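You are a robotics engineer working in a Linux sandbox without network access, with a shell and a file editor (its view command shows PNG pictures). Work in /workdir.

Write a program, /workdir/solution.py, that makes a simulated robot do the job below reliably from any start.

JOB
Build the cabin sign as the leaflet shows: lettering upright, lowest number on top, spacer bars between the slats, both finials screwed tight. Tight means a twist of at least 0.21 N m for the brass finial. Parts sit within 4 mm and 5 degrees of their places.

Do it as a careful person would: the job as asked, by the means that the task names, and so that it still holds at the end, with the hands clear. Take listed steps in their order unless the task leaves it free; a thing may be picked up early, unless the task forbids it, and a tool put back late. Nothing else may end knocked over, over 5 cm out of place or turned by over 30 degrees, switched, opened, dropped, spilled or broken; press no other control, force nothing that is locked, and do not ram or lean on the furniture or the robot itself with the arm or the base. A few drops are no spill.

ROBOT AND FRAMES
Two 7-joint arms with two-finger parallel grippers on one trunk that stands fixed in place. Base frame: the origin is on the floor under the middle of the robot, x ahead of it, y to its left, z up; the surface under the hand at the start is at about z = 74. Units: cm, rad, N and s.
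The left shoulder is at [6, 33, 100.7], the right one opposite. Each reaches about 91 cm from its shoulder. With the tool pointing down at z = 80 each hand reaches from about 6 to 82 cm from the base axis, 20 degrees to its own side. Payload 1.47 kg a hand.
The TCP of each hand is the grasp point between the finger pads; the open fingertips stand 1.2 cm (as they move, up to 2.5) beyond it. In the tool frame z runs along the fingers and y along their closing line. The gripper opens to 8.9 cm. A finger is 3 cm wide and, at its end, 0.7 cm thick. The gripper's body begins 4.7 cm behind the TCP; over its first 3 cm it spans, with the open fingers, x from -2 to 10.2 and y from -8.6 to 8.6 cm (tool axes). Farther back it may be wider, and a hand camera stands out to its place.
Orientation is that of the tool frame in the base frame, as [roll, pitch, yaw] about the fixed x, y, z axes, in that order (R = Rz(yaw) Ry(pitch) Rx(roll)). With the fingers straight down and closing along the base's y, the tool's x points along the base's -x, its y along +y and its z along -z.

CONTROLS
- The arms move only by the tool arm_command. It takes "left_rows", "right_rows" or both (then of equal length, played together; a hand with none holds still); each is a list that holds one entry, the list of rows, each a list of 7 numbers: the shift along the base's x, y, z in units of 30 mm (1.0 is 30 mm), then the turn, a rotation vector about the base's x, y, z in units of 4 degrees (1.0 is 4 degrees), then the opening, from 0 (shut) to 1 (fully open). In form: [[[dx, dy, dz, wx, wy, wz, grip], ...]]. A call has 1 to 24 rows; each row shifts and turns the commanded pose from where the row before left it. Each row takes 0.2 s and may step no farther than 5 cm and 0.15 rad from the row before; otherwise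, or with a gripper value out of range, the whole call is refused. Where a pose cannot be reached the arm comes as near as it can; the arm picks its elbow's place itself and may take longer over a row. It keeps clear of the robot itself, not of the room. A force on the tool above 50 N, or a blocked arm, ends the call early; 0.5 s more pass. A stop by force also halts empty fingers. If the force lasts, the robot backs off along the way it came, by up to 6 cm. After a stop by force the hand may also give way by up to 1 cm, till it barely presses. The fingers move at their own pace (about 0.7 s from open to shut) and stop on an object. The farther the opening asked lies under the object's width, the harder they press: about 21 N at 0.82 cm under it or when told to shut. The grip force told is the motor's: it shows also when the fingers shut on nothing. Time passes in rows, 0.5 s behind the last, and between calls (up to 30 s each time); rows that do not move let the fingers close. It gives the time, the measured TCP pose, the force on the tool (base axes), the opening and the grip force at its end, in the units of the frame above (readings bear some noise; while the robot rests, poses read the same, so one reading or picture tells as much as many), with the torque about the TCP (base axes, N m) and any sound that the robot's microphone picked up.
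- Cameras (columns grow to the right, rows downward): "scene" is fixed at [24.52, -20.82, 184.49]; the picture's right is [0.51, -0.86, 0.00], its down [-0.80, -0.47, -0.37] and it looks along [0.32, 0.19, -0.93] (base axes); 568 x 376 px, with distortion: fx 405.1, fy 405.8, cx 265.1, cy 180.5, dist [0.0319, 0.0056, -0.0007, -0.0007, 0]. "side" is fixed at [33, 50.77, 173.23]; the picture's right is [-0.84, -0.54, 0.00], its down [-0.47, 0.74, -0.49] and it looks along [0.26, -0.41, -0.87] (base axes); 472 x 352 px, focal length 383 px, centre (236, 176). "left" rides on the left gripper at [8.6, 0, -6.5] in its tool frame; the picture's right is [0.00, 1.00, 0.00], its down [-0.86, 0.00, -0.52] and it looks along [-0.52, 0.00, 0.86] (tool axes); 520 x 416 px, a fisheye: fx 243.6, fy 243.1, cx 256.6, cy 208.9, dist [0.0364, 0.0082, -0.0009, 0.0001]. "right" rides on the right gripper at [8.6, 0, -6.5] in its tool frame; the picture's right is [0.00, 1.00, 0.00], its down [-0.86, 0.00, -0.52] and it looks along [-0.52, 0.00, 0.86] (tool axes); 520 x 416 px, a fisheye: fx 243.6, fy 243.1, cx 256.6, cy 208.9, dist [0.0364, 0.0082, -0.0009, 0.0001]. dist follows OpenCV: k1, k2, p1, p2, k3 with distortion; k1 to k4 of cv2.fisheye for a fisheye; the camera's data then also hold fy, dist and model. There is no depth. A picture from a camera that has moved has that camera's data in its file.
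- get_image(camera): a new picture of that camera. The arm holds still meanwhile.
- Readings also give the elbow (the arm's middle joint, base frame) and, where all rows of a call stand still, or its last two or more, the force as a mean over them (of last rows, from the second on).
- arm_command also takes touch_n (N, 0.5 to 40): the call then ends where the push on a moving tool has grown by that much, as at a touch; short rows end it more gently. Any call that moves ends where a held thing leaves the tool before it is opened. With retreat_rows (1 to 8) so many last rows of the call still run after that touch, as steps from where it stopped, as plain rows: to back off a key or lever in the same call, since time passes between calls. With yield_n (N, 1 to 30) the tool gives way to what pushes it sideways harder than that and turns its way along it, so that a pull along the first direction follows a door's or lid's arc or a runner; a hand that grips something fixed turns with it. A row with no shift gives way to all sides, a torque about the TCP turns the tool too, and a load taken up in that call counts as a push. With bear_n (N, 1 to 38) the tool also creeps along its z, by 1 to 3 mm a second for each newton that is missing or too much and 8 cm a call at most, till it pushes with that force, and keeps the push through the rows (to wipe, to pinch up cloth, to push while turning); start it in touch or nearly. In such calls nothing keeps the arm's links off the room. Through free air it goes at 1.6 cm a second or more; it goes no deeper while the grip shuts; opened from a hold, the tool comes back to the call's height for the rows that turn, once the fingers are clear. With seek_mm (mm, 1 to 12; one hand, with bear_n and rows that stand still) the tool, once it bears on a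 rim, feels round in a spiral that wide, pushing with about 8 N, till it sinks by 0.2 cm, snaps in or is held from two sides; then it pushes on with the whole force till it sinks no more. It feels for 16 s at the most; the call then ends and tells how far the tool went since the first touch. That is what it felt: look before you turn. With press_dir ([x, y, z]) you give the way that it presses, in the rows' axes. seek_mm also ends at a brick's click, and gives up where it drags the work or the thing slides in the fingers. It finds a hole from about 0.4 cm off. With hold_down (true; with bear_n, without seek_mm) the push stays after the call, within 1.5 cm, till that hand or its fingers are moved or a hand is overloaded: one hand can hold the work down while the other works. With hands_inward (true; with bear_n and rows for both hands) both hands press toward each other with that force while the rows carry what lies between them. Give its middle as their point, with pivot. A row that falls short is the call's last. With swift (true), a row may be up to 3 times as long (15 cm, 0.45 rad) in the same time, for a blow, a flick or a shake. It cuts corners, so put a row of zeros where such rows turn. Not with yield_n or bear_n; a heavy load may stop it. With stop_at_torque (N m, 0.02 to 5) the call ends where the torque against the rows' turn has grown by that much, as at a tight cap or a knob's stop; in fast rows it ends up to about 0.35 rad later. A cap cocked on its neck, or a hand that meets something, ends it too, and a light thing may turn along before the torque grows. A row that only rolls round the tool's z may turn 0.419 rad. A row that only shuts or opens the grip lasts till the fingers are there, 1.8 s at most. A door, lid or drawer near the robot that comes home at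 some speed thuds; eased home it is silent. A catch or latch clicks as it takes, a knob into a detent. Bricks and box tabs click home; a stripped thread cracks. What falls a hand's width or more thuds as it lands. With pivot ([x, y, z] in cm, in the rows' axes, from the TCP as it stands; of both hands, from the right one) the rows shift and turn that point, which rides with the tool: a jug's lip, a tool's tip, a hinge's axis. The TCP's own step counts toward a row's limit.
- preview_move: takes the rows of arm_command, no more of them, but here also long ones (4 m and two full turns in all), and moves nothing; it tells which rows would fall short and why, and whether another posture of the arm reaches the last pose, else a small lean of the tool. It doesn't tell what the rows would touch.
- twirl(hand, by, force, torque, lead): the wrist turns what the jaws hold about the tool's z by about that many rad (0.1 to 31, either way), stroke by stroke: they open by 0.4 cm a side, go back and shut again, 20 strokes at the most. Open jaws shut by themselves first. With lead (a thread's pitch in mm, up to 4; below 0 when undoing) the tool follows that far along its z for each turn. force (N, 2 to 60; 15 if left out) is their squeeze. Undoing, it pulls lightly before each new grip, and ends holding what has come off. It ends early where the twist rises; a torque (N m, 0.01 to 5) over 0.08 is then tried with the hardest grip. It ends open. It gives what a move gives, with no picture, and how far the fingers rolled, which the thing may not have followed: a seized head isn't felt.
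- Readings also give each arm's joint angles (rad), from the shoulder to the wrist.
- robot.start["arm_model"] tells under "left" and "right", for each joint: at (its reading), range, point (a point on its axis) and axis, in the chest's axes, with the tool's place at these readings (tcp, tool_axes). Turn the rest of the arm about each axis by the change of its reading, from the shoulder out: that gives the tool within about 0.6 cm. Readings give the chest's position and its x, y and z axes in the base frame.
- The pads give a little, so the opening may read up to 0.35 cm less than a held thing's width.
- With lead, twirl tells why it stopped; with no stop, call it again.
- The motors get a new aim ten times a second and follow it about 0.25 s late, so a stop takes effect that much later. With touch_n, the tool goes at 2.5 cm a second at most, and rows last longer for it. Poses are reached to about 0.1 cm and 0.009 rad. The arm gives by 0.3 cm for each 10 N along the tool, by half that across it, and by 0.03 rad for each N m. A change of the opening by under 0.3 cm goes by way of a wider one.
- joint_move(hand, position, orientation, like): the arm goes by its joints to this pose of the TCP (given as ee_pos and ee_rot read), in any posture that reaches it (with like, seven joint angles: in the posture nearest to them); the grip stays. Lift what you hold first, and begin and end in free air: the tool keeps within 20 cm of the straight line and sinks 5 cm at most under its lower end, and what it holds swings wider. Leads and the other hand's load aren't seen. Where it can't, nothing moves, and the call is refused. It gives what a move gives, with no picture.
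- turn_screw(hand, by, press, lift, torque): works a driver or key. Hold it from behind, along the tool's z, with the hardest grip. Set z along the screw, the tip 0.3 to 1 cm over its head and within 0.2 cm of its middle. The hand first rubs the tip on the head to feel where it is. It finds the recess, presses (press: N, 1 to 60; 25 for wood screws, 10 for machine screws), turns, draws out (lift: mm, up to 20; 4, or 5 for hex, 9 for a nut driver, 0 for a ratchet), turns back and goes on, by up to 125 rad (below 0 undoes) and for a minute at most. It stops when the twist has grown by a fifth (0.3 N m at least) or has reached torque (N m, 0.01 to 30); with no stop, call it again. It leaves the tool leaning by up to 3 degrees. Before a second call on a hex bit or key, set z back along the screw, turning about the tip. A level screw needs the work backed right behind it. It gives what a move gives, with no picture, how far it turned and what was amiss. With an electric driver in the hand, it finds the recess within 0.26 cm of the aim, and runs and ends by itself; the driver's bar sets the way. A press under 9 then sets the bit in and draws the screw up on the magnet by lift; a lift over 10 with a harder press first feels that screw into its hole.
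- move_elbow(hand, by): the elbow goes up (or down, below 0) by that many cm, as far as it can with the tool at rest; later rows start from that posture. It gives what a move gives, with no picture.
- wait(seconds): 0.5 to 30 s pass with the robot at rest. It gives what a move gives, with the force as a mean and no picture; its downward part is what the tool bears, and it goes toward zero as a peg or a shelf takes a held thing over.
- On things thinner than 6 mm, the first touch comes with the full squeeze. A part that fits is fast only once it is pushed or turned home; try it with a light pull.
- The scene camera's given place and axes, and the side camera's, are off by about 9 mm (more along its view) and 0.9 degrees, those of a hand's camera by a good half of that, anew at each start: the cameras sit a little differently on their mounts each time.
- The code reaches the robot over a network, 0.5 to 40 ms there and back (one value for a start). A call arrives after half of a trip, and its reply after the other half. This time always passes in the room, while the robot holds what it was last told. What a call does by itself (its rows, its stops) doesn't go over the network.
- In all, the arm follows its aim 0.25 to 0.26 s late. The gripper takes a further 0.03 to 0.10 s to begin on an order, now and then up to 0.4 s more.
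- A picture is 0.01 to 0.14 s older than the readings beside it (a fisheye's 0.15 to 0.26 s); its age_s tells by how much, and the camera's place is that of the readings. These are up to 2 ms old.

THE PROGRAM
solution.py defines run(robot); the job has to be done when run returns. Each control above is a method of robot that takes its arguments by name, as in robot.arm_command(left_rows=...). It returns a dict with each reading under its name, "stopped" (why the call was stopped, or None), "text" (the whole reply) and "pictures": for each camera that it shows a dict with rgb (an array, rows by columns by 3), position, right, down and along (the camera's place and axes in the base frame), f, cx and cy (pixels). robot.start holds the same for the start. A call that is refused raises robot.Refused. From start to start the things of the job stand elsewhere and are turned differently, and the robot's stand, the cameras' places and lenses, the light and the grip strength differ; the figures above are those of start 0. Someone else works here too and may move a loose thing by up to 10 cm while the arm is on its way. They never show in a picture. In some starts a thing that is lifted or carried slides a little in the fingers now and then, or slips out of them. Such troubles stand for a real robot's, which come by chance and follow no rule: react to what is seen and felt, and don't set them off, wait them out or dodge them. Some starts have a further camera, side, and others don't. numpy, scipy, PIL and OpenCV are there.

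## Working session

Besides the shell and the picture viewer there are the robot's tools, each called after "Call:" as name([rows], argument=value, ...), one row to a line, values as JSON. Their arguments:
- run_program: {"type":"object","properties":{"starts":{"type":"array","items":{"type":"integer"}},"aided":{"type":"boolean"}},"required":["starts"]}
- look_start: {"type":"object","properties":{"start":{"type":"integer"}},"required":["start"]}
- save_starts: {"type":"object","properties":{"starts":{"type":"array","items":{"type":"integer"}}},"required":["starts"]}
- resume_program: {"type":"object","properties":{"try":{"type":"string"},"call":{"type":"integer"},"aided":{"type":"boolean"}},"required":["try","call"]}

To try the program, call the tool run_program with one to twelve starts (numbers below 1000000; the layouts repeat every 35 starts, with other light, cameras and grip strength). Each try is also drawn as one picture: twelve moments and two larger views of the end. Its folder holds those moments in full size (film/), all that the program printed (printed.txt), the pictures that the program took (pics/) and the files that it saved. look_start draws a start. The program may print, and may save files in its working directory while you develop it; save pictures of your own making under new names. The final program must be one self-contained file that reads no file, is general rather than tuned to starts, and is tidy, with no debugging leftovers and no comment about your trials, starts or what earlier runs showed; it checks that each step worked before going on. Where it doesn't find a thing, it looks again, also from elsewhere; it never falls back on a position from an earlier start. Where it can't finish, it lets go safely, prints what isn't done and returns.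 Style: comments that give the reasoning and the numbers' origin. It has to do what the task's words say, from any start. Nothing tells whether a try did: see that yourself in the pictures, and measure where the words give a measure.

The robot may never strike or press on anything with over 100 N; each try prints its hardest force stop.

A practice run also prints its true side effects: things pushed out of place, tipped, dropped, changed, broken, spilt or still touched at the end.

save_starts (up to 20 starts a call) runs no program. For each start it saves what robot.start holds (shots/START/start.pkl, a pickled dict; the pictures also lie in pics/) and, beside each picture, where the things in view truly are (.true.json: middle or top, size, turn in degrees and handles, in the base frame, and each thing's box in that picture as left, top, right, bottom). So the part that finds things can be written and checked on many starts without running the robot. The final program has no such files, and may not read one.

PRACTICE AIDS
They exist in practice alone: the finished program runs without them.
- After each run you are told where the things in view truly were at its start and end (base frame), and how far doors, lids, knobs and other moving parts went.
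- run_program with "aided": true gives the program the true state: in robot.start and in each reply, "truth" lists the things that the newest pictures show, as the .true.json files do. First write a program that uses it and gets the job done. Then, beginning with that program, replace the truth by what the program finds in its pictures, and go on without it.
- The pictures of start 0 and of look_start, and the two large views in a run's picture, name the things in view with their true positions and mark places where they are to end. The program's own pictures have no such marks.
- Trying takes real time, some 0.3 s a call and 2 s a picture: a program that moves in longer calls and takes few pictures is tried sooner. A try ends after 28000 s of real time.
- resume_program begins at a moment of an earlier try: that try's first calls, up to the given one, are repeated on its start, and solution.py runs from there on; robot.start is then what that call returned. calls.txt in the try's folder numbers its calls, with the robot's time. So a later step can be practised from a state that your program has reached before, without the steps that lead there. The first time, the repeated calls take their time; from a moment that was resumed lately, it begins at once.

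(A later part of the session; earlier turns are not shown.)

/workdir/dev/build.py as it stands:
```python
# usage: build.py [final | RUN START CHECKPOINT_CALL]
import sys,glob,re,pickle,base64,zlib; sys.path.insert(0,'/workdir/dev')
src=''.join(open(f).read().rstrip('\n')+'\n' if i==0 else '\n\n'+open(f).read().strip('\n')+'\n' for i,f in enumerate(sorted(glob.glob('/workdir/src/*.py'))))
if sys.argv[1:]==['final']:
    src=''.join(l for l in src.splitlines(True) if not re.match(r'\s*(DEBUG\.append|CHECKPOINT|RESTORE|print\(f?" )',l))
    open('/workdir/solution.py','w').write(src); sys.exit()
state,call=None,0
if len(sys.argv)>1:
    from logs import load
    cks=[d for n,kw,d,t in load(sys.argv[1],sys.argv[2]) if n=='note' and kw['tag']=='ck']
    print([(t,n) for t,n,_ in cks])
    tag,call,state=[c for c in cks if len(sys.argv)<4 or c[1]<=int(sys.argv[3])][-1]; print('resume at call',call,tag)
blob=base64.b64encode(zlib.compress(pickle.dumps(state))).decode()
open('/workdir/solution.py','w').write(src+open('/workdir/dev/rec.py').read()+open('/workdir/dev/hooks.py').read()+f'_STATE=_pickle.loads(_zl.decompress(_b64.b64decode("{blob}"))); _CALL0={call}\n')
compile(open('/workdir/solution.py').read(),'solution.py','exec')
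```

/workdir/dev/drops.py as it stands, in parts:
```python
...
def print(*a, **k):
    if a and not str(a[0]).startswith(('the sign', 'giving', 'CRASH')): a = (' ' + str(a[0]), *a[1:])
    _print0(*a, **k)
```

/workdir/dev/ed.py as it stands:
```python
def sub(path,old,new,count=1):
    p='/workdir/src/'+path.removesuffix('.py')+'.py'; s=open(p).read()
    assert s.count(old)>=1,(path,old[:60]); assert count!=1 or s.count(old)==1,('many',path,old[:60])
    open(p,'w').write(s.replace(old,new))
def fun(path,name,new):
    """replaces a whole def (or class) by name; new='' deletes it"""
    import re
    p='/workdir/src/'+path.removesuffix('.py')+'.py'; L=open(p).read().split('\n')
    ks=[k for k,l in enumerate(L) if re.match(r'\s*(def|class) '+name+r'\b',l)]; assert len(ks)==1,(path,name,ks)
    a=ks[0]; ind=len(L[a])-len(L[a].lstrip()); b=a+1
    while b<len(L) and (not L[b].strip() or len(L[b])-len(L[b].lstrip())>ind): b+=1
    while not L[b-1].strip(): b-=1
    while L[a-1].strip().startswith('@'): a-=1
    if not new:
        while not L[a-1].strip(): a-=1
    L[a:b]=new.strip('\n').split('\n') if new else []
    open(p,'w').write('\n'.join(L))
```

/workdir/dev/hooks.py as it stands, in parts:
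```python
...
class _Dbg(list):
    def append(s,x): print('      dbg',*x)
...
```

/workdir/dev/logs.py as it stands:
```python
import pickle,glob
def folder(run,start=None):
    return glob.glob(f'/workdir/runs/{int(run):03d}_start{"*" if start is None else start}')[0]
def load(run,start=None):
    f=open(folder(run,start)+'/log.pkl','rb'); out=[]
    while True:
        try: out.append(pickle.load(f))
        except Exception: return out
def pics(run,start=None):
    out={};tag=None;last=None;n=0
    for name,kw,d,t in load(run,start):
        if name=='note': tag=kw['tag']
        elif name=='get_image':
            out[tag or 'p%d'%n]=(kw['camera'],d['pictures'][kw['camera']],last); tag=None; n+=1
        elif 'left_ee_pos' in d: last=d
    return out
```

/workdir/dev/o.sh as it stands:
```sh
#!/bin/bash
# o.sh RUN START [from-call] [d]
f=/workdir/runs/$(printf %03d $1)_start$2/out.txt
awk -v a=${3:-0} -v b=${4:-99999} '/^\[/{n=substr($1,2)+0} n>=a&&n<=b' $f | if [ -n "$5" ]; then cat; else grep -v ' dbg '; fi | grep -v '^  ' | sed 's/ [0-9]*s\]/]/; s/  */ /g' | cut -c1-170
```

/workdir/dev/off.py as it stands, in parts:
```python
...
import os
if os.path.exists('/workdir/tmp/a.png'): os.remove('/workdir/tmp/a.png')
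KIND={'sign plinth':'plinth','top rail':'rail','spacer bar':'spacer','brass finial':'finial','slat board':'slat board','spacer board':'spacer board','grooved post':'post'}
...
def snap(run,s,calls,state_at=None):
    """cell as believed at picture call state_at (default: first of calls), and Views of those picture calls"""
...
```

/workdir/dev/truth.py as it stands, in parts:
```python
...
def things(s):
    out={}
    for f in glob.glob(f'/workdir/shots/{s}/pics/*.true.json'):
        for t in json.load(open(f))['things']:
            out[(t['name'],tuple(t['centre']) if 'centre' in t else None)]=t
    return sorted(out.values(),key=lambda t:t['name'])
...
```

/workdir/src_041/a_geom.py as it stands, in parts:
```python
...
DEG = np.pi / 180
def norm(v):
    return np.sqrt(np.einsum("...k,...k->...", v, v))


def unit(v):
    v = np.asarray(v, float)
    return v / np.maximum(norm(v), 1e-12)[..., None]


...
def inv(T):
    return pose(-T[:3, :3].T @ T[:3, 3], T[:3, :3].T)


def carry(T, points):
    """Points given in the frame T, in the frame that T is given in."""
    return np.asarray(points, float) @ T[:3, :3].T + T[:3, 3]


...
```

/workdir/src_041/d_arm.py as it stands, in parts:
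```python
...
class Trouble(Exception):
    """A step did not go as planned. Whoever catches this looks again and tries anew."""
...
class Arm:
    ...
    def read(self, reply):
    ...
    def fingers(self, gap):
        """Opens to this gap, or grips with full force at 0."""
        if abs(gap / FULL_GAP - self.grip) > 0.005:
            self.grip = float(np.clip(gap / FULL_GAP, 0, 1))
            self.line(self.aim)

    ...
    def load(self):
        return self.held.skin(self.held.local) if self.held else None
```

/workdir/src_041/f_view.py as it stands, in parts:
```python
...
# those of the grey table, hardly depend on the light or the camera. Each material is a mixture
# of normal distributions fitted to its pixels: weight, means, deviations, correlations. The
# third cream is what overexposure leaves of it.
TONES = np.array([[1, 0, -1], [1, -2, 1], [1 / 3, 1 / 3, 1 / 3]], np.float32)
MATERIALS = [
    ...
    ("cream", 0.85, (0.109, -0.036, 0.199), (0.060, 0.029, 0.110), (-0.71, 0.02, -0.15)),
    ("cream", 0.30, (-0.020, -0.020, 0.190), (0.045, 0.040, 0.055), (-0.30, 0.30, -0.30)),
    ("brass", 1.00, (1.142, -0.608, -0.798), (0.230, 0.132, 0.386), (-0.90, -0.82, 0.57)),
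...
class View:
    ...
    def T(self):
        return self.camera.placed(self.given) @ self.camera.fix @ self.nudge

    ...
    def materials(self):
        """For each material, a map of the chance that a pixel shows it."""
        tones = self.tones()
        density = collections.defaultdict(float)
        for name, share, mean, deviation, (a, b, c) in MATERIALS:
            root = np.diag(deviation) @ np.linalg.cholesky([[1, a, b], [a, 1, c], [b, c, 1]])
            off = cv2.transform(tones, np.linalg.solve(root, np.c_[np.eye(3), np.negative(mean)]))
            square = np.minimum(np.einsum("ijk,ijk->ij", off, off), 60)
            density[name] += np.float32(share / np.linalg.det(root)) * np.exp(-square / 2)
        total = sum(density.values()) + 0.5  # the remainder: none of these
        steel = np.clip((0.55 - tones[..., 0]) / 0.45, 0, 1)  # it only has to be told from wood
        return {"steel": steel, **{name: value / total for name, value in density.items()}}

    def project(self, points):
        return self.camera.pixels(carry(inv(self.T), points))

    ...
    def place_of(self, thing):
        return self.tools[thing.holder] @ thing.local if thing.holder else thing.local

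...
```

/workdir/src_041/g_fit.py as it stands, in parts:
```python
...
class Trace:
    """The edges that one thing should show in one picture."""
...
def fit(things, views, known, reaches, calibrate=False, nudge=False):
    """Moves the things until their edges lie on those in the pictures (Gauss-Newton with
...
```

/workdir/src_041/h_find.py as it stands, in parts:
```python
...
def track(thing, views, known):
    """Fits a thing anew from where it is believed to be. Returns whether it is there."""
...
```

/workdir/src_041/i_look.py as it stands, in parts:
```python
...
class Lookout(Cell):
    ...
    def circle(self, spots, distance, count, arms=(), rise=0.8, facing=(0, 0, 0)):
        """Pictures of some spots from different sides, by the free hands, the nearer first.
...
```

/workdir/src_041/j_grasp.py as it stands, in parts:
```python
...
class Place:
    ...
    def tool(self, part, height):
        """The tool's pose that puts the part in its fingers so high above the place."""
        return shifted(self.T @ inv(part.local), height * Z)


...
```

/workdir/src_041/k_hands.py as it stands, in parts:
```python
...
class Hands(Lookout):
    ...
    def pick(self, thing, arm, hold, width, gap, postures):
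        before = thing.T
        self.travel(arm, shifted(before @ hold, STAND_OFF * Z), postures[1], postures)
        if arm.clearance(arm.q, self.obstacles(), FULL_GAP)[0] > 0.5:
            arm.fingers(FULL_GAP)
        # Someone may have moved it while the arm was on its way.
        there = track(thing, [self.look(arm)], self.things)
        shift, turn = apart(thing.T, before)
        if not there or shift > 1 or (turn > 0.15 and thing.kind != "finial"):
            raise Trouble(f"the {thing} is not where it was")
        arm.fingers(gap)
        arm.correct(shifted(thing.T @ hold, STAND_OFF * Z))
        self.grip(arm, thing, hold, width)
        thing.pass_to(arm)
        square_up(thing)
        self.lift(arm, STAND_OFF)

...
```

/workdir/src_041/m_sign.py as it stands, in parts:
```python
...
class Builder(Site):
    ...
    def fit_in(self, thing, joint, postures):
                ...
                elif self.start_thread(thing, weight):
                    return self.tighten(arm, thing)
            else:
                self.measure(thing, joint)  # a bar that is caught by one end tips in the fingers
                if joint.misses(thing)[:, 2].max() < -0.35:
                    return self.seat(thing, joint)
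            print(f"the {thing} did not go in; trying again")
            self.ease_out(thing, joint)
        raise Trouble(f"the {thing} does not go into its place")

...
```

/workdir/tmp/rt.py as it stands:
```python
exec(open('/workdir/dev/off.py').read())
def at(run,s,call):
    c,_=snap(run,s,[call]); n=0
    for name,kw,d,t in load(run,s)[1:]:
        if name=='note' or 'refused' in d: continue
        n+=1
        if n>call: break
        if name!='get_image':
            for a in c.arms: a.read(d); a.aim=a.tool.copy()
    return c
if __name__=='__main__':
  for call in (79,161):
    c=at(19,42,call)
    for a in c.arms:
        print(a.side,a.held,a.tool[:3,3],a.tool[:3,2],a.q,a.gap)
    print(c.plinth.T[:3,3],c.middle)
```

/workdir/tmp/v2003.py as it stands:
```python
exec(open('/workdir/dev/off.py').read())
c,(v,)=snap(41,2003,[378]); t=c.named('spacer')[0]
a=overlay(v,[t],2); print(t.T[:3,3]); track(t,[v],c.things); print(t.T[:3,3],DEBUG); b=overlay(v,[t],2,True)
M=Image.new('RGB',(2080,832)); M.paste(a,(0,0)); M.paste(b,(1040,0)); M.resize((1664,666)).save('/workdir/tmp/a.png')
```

View /workdir/tmp/a.png

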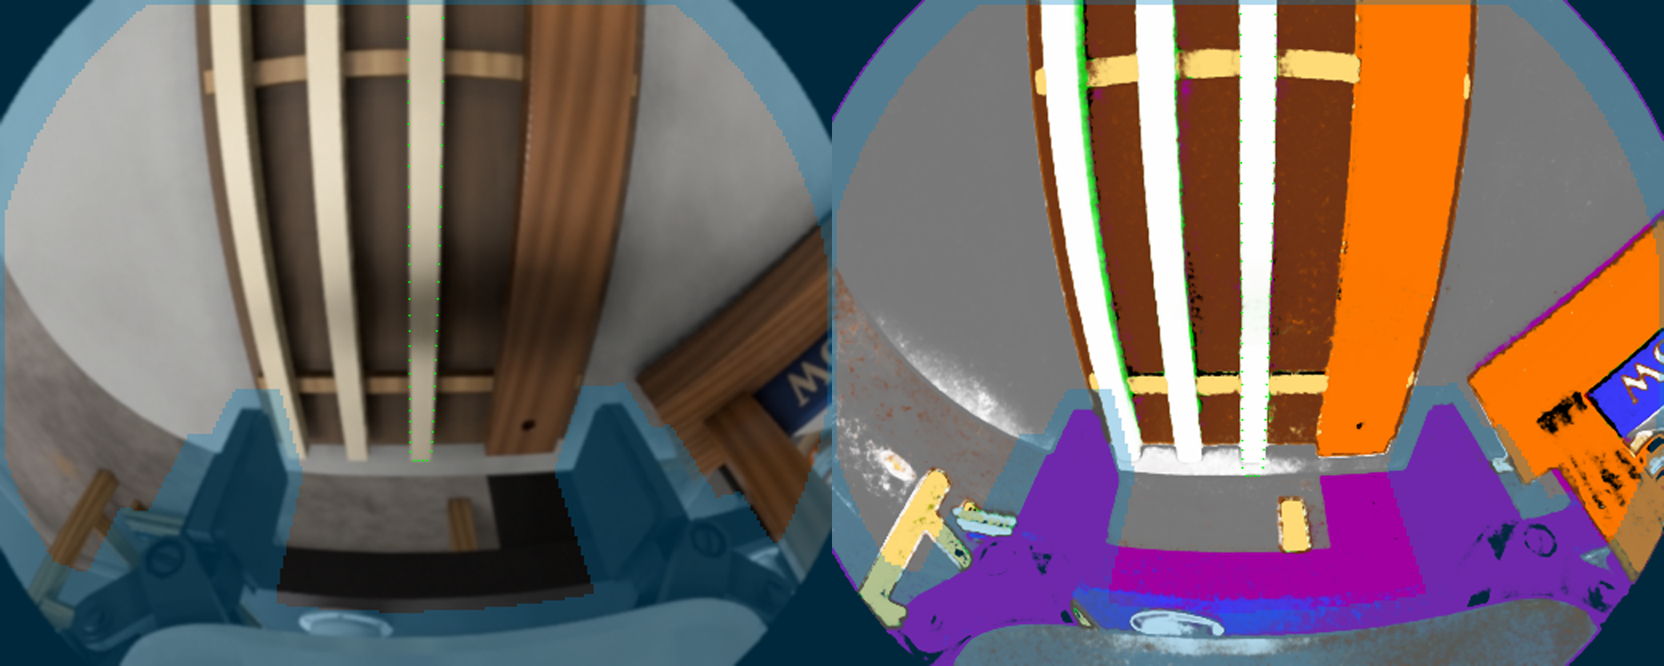

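```bash
cd /workdir && export OMP_NUM_THREADS=1 && python - <<'E'
import sys; sys.path.insert(0,'dev')
from ed import *
sub('f_view','("cream", 0.30, (-0.020','("washed", 0.30, (-0.020')
sub('f_view','''weight, means, deviations, correlations. The
# third cream is what overexposure leaves of it.
''','''weight, means, deviations, correlations.
''')
sub('f_view','''        total = sum(density.values()) + 0.5''','''        # Overexposure washes the colour out of cream, from about 220 grey levels on.
        density["cream"] += density.pop("washed") * (self.image.max(2) > 220)
        total = sum(density.values()) + 0.5''')
sub('k_hands','''            raise Trouble(f"the {thing} is not where it was")
        arm.fingers(gap)''','''            thing.missed += 1  # or this view of it misleads, and that from another hold won't
            raise Trouble(f"the {thing} is not where it was")
        arm.fingers(gap)''')
E
python tmp/v2003.py; cat tmp/pm.py; cat > tmp/vfin.py <<'E'
exec(open('/workdir/dev/off.py').read())
ims=[]
for a in sys.argv[1:]:
    run,s,call=a.split(':'); call=int(call); L=load(run,s)
    looks=[d[0] for name,kw,d,t in L if name=='note' and kw['tag']=='look']; del L
    two=[n for n in looks if n<=call][-2:]; nxt=min(n for n in looks if n>call)
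    c,views=snap(run,s,two,nxt); f=[t for t in c.things if t.holder][0]
    print(a,f.holder.side,'gap',f.holder.gap,f.local[:3,3],f.local[:3,2],'dirs',[unit(carry(inv(f.holder.tool),v.eye)) for v in views])
    for v in views:
        u=v.project(carry(v.place_of(f),-2*Z)); r=int(4.2*243/norm(v.eye-f.T[:3,3])); sc=400/(2*r)
        M=np.array([[sc,0,200-u[0]*sc],[0,sc,200-u[1]*sc]]); im=cv2.warpAffine(v.image.clip(0,255).astype(np.uint8),M,(400,400),flags=cv2.INTER_CUBIC)
        tr=Trace(v,f,c.things)
        for p in tr.uv: cv2.circle(im,tuple(np.round((M[:,:2]@p+M[:,2])*16).astype(int).tolist()),16,(0,255,0),-1,cv2.LINE_AA,4)
        ims.append(im)
n=4; ims+=[ims[0]*0]*(-len(ims)%n)
Image.fromarray(np.vstack([np.hstack(ims[k:k+n]) for k in range(0,len(ims),n)])).save('/workdir/tmp/a.png')
E
python tmp/vfin.py 41:2008:555 41:2008:585 41:2010:635 41:2010:666
```

```text
[56.93 24.58 76.2 ]
[56.87 24.57 76.2 ] [('track', 'spacer', array([44.78,  0.91,  0.73])), ('   ->', array([44.78,  0.91,  0.73]), array([0.06, 0.  ]))]
import sys,glob,json,numpy as np
def pm(run,st):
    d=f'/workdir/runs/{int(run):03d}_start{st}'
    calls=[int(l.split()[0]) for l in open(d+'/calls.txt') if 'get_image' in l]
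    fs=sorted([f for f in glob.glob(d+'/pics/*.png') if '/000_' not in f],key=lambda f:int(f.split('/')[-1].split('_')[0]))
    assert len(fs)==len(calls),(len(fs),len(calls))
    return dict(zip(calls,fs))
if __name__=='__main__':
    for c,f in pm(*sys.argv[1:3]).items():
        if int(sys.argv[3])<=c<=int(sys.argv[4]):
            j=json.load(open(f[:-4]+'.json')); print(c,f.split('/')[-1],np.round(j['position'],1),np.round(j['along'],2))
41:2008:555 left gap 2.8 [-0.06  0.15  1.2 ] [-0. -0. -1.] dirs [array([ 0.79,  0.05, -0.61]), array([-0.51, -0.83, -0.22])]
41:2008:585 left gap 2.8 [-0.04  0.08  1.22] [-0. -0. -1.] dirs [array([ 0.79,  0.05, -0.61]), array([-0.15, -0.85, -0.5 ])]
41:2010:635 right gap 2.84 [-0.11  0.02  1.15] [-0. -0. -1.] dirs [array([-0.23,  0.94, -0.23]), array([ 0.78,  0.03, -0.63])]
41:2010:666 right gap 2.84 [-0.11  0.04  1.13] [-0. -0. -1.] dirs [array([ 0.42,  0.88, -0.22]), array([ 0.78,  0.03, -0.63])]
```

View /workdir/tmp/a.png

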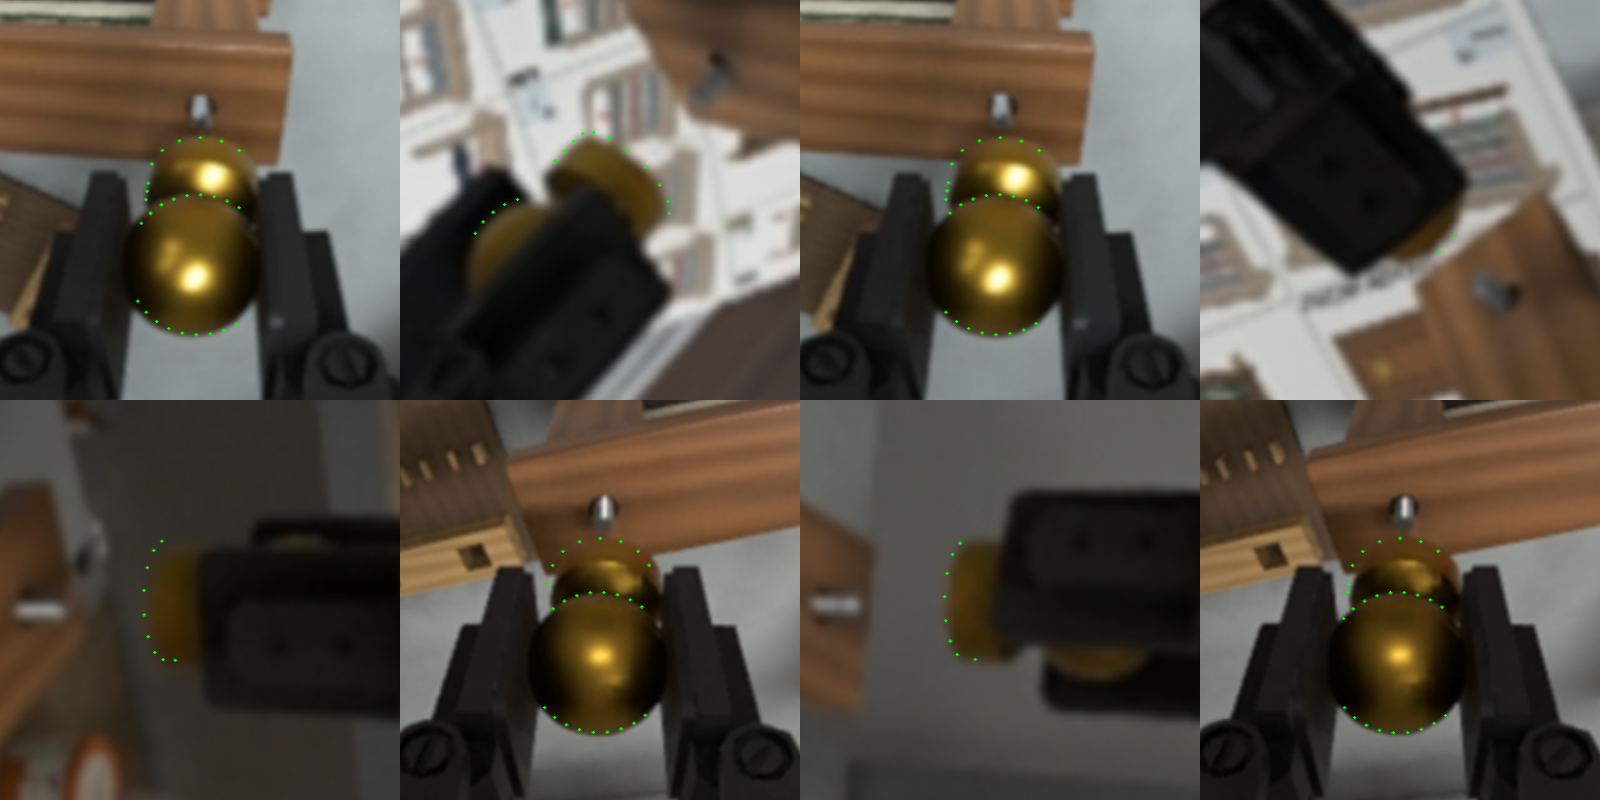

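```bash
cd /workdir && cat > tmp/finstat.py <<'E'
import glob,re,collections
H=collections.Counter(); 
for f in sorted(glob.glob('runs/0[34]*_start*/out.txt')):
    seq=''; fin=False; ys=[]
    for l in open(f):
        if 'checkpoint' in l: fin='finial' in l
        if not fin: continue
        if ' off [' in l: y=float(l.split('hold [')[1].split(']')[0].split()[1])
        if 'entered' in l:
            z=float(l.split('entered [')[1].split(']')[0].split()[2]); seq+='e' if z<-0.22 else '.'; ys.append(y)
        if 'no thread' in l: seq+='c' if 'stopped' in l else 'n'
        if 'free spot' in l and seq: seq+='|'
        if 'plumb' in l and seq:
            H[len(seq)]+=1
            if len(seq)>2: print(f.split('/')[1],seq,'y',ys[0])
            else: H['y%.2f'%(round(abs(ys[0])*20)/20)]+=1
            seq=''; ys=[]
print(sorted(H.items(),key=str))
E
python tmp/finstat.py;  dev/o.sh 41 2010 670 910 | grep 'entered\|pull\|thread' | grep -A3 'entered.* -0.[2-9][0-9]*\] \[' | cut -c1-100
```

```text
030_start36 ..e y 0.04
030_start81 .....e y 0.03
030_start85 ...e y -0.03
033_start1056 ....e y -0.16
034_start1071 ..|e y 0.01
038_start1080 enene y 0.19
040_start1083 ..e y 0.06
041_start2008 .....en.............enen.en.....|e y 0.15
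041_start2010 .....en...en.......en.enen.......|e y 0.02
[('y0.00', 32), ('y0.05', 49), ('y0.10', 7), (1, 79), (2, 9), (3, 2), (34, 1), (35, 1), (4, 2), (5, 2), (6, 1)]
[715] entered [ 0.12 -0.26 -0.32] [-0.7 0.1 0.7]
[719] pull 0.64 [ 0.28 0.15 -0.77]
[720] no thread None
[723] pull 0.64 [-0.14 -0.01 -0.36]
--
[805] entered [-0.03 0.04 -0.32] [-0.7 -0.1 1.6]
[809] pull 0.7 [ 0.06 0.11 -0.74]
[810] no thread None
[813] pull 0.7 [ 0.05 -0.13 -0.86]
--
[828] entered [ 0.01 -0.11 -0.38] [ 1. -0.5 -0.1]
[832] pull 0.72 [ 0.31 0.23 -1.27]
[833] no thread None
[836] pull 0.72 [ 0.07 -0.06 -0.5 ]
[844] entered [ 0.1 -0.03 -0.36] [0. 0.2 0.6]
[848] pull 0.77 [ 0.18 -0.02 -0.77]
[849] no thread None
[852] pull 0.77 [-0.04 0.03 -0.75]
```

```bash
cd /workdir && export OMP_NUM_THREADS=1 && cat > tmp/fintilt.py <<'E'
exec(open('/workdir/dev/off.py').read())
_st=stiffness
def stiffness(t):
    f=_st(t); f[3:5]=30; return f
for f in sorted(glob.glob('/workdir/runs/0[34][081]_start*/out.txt'))[int(sys.argv[1])::2]:
    run,s=f.split('/')[-2].split('_start')
    if run not in('038','041'): continue
    fin=False; firsts=[]; new=True
    for l in open(f):
        if 'checkpoint' in l: fin='finial' in l
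        if not fin: continue
        if ' off [' in l and new: firsts.append([int(l[1:].split()[0]),0]); new=False
        if 'entered' in l: firsts[-1][1]+=1
        if 'plumb' in l or 'free spot' in l: new=True
    if not firsts: continue
    L=load(run,s); looks=[d[0] for name,kw,d,t in L if name=='note' and kw['tag']=='look']; del L
    for call,n in firsts:
        c,views=snap(run,s,[k for k in looks if k<=call][-2:]); t=[t for t in c.things if t.holder][0]
        own=[v for v in views if v.camera is t.holder.camera]
        fit([t],own,c.things,(4,2.5,1.5,1.5))
        print(run,s,call,t.holder.side,'tries',n,'gap',t.holder.gap,'ball',t.local[:3,3],'lean',np.round(-t.local[:2,2]/DEG,1),flush=True)
E
(timeout 570 python tmp/fintilt.py 0 > tmp/o1.txt &  timeout 570 python tmp/fintilt.py 1 > tmp/o2.txt; wait); cat tmp/o1.txt tmp/o2.txt | sort
```

```text
038 1064 558 left tries 1 gap 2.8 ball [-0.08  0.04  0.98] lean [1.9 0.2]
038 1064 600 left tries 1 gap 2.78 ball [-0.13  0.01  1.06] lean [1.3 0.5]
038 1069 482 left tries 1 gap 2.86 ball [0.   0.04 1.02] lean [ 0.6 -0.4]
038 1069 526 left tries 1 gap 2.85 ball [-0.03  0.03  0.94] lean [ 0.5 -0. ]
038 1074 500 left tries 1 gap 2.86 ball [-0.06  0.05  1.09] lean [ 0.3 -1.4]
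038 1074 544 left tries 1 gap 2.85 ball [0.09 0.04 1.02] lean [0.4 1.7]
038 1076 544 left tries 1 gap 2.83 ball [-0.03  0.01  1.05] lean [-7.2 -0.3]
038 1076 609 right tries 1 gap 2.82 ball [-0.21  0.07  0.97] lean [0.8 0.1]
038 1078 484 left tries 1 gap 2.82 ball [-0.23  0.03  1.1 ] lean [ 1.2 -1. ]
038 1078 526 left tries 1 gap 2.85 ball [-0.    0.02  1.06] lean [ 0.4 -2.1]
038 1080 537 left tries 1 gap 2.84 ball [-0.06  0.04  1.03] lean [ 0.6 -0.1]
038 1080 578 left tries 3 gap 2.8 ball [0.07 0.03 1.12] lean [0.2 4.6]
041 1084 460 left tries 2 gap 2.85 ball [-0.    0.04  1.  ] lean [ 1.3 -0.5]
041 1084 532 left tries 2 gap 2.84 ball [-0.05  0.02  1.15] lean [-0.9 -2.6]
041 2000 541 left tries 1 gap 2.86 ball [0.03 0.02 1.04] lean [ 1.5 -0.3]
041 2000 581 left tries 2 gap 2.87 ball [-0.01  0.02  0.99] lean [-0.7 -3.3]
041 2002 476 left tries 2 gap 2.82 ball [-0.01 -0.01  0.94] lean [-0.1 -2.9]
041 2002 579 right tries 1 gap 2.84 ball [-0.11  0.06  1.12] lean [0.9 2.4]
041 2004 499 left tries 1 gap 2.84 ball [-0.13  0.07  1.13] lean [ 0.4 -1.7]
041 2004 567 right tries 1 gap 2.8 ball [-0.13  0.01  0.91] lean [ 1.1 -1. ]
041 2006 685 left tries 2 gap 2.84 ball [-0.06  0.02  0.95] lean [-0.3  0.9]
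041 2006 733 left tries 2 gap 2.84 ball [-0.05  0.03  1.03] lean [ 0.8 -0.3]
041 2009 549 left tries 1 gap 2.83 ball [-0.05  0.02  1.01] lean [-0.5  0.3]
041 2009 590 left tries 1 gap 2.86 ball [-0.09  0.03  1.03] lean [-1.3 -1.2]Traceback (most recent call last):
  File "/workdir/tmp/fintilt.py", line 1, in <module>
    exec(open('/workdir/dev/off.py').read())
    ~~~~^^^^^^^^^^^^^^^^^^^^^^^^^^^^^^^^^^^^
  File "<string>", line 9, in <module>
FileNotFoundError: [Errno 2] No such file or directory: '/workdir/tmp/a.png'
```

```bash
cd /workdir && export OMP_NUM_THREADS=1 && (for k in 0 1; do [ -s tmp/o$((k+1)).txt ] || python tmp/fintilt.py $k; done)
```

```text
038 1067 489 left tries 2 gap 2.83 ball [-0.13  0.04  1.01] lean [ 0.6 -0.1]
038 1067 538 left tries 1 gap 2.87 ball [-0.02  0.03  1.07] lean [1.9 1.5]
038 1073 549 left tries 1 gap 2.82 ball [-0.08  0.05  1.01] lean [0.9 0.3]
038 1073 592 left tries 1 gap 2.85 ball [-0.1   0.04  1.05] lean [0.9 0.6]
038 1075 557 left tries 1 gap 2.76 ball [-0.13  0.1   1.05] lean [ 0.3 -0.6]
038 1075 598 left tries 1 gap 2.86 ball [-0.07  0.06  0.96] lean [ 1.1 -0.1]
038 1077 509 left tries 1 gap 2.83 ball [-0.02  0.03  1.08] lean [1.  0.9]
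038 1077 549 left tries 1 gap 2.81 ball [-0.03  0.02  0.99] lean [-2.7 -1.7]
038 1079 514 left tries 1 gap 2.81 ball [-0.06  0.03  1.  ] lean [0.9 0.7]
038 1081 527 left tries 1 gap 2.82 ball [0.02 0.03 1.06] lean [1.1 0. ]
038 1081 569 left tries 1 gap 2.79 ball [-0.19  0.02  1.05] lean [-1.8 -1.5]
041 152 524 left tries 1 gap 2.83 ball [0.01 0.04 1.03] lean [ 0.8 -0.5]
041 152 568 left tries 1 gap 2.81 ball [0.01 0.04 0.95] lean [1.8 1.6]
041 2001 606 left tries 1 gap 2.85 ball [-0.11  0.04  1.02] lean [ 0.5 -0.7]
041 2001 650 left tries 1 gap 2.77 ball [-0.03  0.03  1.03] lean [ 0.7 -0.3]
041 2005 480 left tries 1 gap 2.82 ball [-0.02  0.06  1.12] lean [1.6 1.4]
041 2005 547 right tries 1 gap 2.86 ball [-0.06  0.08  1.08] lean [ 0.9 -0. ]
041 2008 551 left tries 28 gap 2.8 ball [0.   0.02 1.14] lean [0.7 4.6]
041 2008 862 right tries 1 gap 2.76 ball [-0.07  0.02  1.14] lean [ 0.2 -0.1]
041 2008 901 left tries 1 gap 2.83 ball [-0.04  0.03  1.05] lean [-1.3 -1. ]
041 2010 631 right tries 28 gap 2.84 ball [-0.06  0.01  1.06] lean [0.9 3.9]
041 2010 957 left tries 1 gap 2.79 ball [-0.01  0.03  1.05] lean [ 2.  -0.9]
041 2010 1056 right tries 1 gap 2.8 ball [-0.04  0.02  1.04] lean [0.6 0.7]
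```

```bash
cd /workdir && export OMP_NUM_THREADS=1 && sed -i "s#^if os.path.exists('/workdir/tmp/a.png'): os.remove('/workdir/tmp/a.png')#os.system('rm -f /workdir/tmp/a.png')#" dev/off.py && python - <<'E'
s=open('tmp/fintilt.py').read()
s=s.replace("exec(open('/workdir/dev/off.py').read())","exec(open('/workdir/tmp/rt.py').read().split('if __name')[0])")
s=s.replace("f=_st(t); f[3:5]=30; return f","f=_st(t)\n    if t.holder: f[3:5]=30\n    return f")
s=s.replace("if run not in('038','041')","if run not in('041',) and s!='1080'")
s=s.replace("        print(run,s,call,","""        pk=[k for k in looks if k<=call][-3]; c0,(v0,)=snap(run,s,[pk]); t0=c0.things[c.things.index(t)]; b=t0.T; track(t0,[v0],c0.things)
        a0=getattr(at(run,s,pk+3),t.holder.side)
        print('pick',carry(inv(a0.tool),t0.T[:3,3]),'prior',carry(inv(a0.tool),b[:3,3])[:2],round(a0.gap,1),'handlean',(a0.tool[2,1]/DEG).round(1),end=' ')
        print(run,s,call,""").replace("'gap',t.holder.gap,","")
open('tmp/fintilt2.py','w').write(s)
E
(timeout 570 python tmp/fintilt2.py 0 > tmp/o1.txt &  timeout 570 python tmp/fintilt2.py 1 > tmp/o2.txt; wait); cat tmp/o1.txt tmp/o2.txt
```

```text
pick [-0.   -0.04  1.1 ] prior [ 0.01 -0.16] 4.7 handlean 0.0 038 1080 537 left tries 1 ball [-0.06  0.04  1.03] lean [ 0.6 -0.1]
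pick [ 0.08 -0.09  1.12] prior [ 0.07 -0.2 ] 4.7 handlean 0.2 038 1080 578 left tries 3 ball [0.07 0.03 1.12] lean [0.2 4.6]
pick [ 0.02 -0.14  1.04] prior [ 0.07 -0.27] 4.7 handlean -0.3 041 1084 460 left tries 2 ball [-0.    0.04  1.  ] lean [ 1.3 -0.5]
pick [0.03 0.02 1.19] prior [0.13 0.03] 4.7 handlean -0.1 041 1084 532 left tries 2 ball [-0.05  0.02  1.15] lean [-0.9 -2.6]
pick [ 0.03 -0.06  1.11] prior [ 0.07 -0.14] 4.7 handlean -0.0 041 2000 541 left tries 1 ball [0.03 0.02 1.04] lean [ 1.5 -0.3]
pick [-0.03 -0.1   1.06] prior [ 0.   -0.18] 4.7 handlean 0.1 041 2000 581 left tries 2 ball [-0.01  0.02  0.99] lean [-0.7 -3.3]
pick [-0.03  0.02  1.03] prior [ 0.03 -0.01] 4.7 handlean 0.0 041 2002 476 left tries 2 ball [-0.01 -0.01  0.94] lean [-0.1 -2.9]
pick [-0.05 -0.05  1.14] prior [ 0.06 -0.2 ] 4.7 handlean -0.0 041 2002 579 right tries 1 ball [-0.11  0.06  1.12] lean [0.9 2.4]
pick [0.13 0.09 1.17] prior [0.06 0.08] 4.8 handlean 0.1 041 2004 499 left tries 1 ball [-0.13  0.07  1.13] lean [ 0.4 -1.7]
pick [-0.03  0.    0.94] prior [-0.15 -0.05] 4.7 handlean -0.0 041 2004 567 right tries 1 ball [-0.13  0.01  0.91] lean [ 1.1 -1. ]
pick [-0.01  0.01  0.98] prior [-0.01  0.05] 4.7 handlean -0.0 041 2006 685 left tries 2 ball [-0.06  0.02  0.95] lean [-0.3  0.9]
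pick [0.01 0.04 1.07] prior [-0.   -0.01] 4.7 handlean -0.1 041 2006 733 left tries 2 ball [-0.05  0.03  1.03] lean [ 0.8 -0.3]
pick [0.05 0.02 1.02] prior [ 0.11 -0.02] 4.7 handlean 0.0 041 2009 549 left tries 1 ball [-0.05  0.02  1.01] lean [-0.5  0.3]
pick [-0.03 -0.05  1.04] prior [ 0.04 -0.12] 4.7 handlean 0.2 041 2009 590 left tries 1 ball [-0.09  0.03  1.03] lean [-1.3 -1.2]
pick [0.04 0.12 1.06] prior [0.   0.16] 4.6 handlean -0.0 041 152 524 left tries 1 ball [0.01 0.04 1.03] lean [ 0.8 -0.5]
pick [-0.    0.11  0.98] prior [0.02 0.15] 4.7 handlean -0.4 041 152 568 left tries 1 ball [0.01 0.04 0.95] lean [1.8 1.6]
pick [-0.05 -0.08  1.09] prior [-0.07 -0.07] 4.7 handlean 0.3 041 2001 606 left tries 1 ball [-0.11  0.04  1.02] lean [ 0.5 -0.7]
pick [-0.01  0.01  1.04] prior [-0.   -0.03] 4.7 handlean -0.1 041 2001 650 left tries 1 ball [-0.03  0.03  1.03] lean [ 0.7 -0.3]
pick [ 0.03 -0.02  1.12] prior [ 0.1  -0.06] 4.6 handlean -0.1 041 2005 480 left tries 1 ball [-0.02  0.06  1.12] lean [1.6 1.4]
pick [-0.01  0.05  1.12] prior [0.03 0.04] 4.7 handlean 0.1 041 2005 547 right tries 1 ball [-0.06  0.08  1.08] lean [ 0.9 -0. ]
pick [-0.    0.    1.15] prior [-0.08 -0.  ] 4.7 handlean -0.1 041 2008 551 left tries 28 ball [0.   0.02 1.14] lean [0.7 4.6]
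pick [-0.04 -0.07  1.05] prior [-0.05 -0.17] 4.7 handlean 0.0 041 2008 862 right tries 1 ball [-0.07  0.02  1.14] lean [ 0.2 -0.1]
pick [-0.1  -0.09  1.08] prior [-0.14 -0.06] 4.7 handlean 0.1 041 2008 901 left tries 1 ball [-0.04  0.03  1.05] lean [-1.3 -1. ]
pick [-0.05  0.01  1.11] prior [-0.04  0.03] 4.7 handlean -0.2 041 2010 631 right tries 28 ball [-0.06  0.01  1.06] lean [0.9 3.9]
pick [-0.07  0.03  1.12] prior [-0.06  0.01] 4.7 handlean 0.0 041 2010 957 left tries 1 ball [-0.01  0.03  1.05] lean [ 2.  -0.9]
pick [-0.03  0.03  1.1 ] prior [ 0.04 -0.01] 4.7 handlean 0.0 041 2010 1056 right tries 1 ball [-0.04  0.02  1.04] lean [0.6 0.7]
```

```bash
cd /workdir && export OMP_NUM_THREADS=1 && python - <<'E'
import sys; sys.path.insert(0,'dev')
from ed import *
sub('m_sign','''        raise Trouble(f"the {thing} does not go into its place")''','''        thing.setbacks += joint.screwed  # a thread doesn't take 4 degrees askew, however often tried
        raise Trouble(f"the {thing} does not go into its place")''')
E
(python dev/surv.py 40:1084 38:1067 28:60 > tmp/o1.txt &  python dev/surv.py 27:49 26:77 41:2003 > tmp/o2.txt; wait); cat tmp/o1.txt tmp/o2.txt; python dev/build.py final; python tmp/lint.py | cut -c1-100; python dev/build.py
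```

```text
40:1084 28 black[-0.04 -0.23 -0.49] post[-0.22 -0.02 -0.01]
38:1067 27 (post leans; tilt 88) (post leans; tilt 88)
  SEEK post
28:60 24 post[-10.44  -7.28  -9.6 ]L (rail leans; tilt 22)
27:49 21
26:77 21 (black leans; tilt 0) finial[-0.06  0.25  0.  ]LS post[ 0.1  -0.22 -0.4 ]L
41:2003 24
undefined call refusal
undefined mount reason
undefined build trouble
undefined run trouble
['        self.grooves = np.zeros(4)  # what earlier pictures said for each face of a post', '    ""
```

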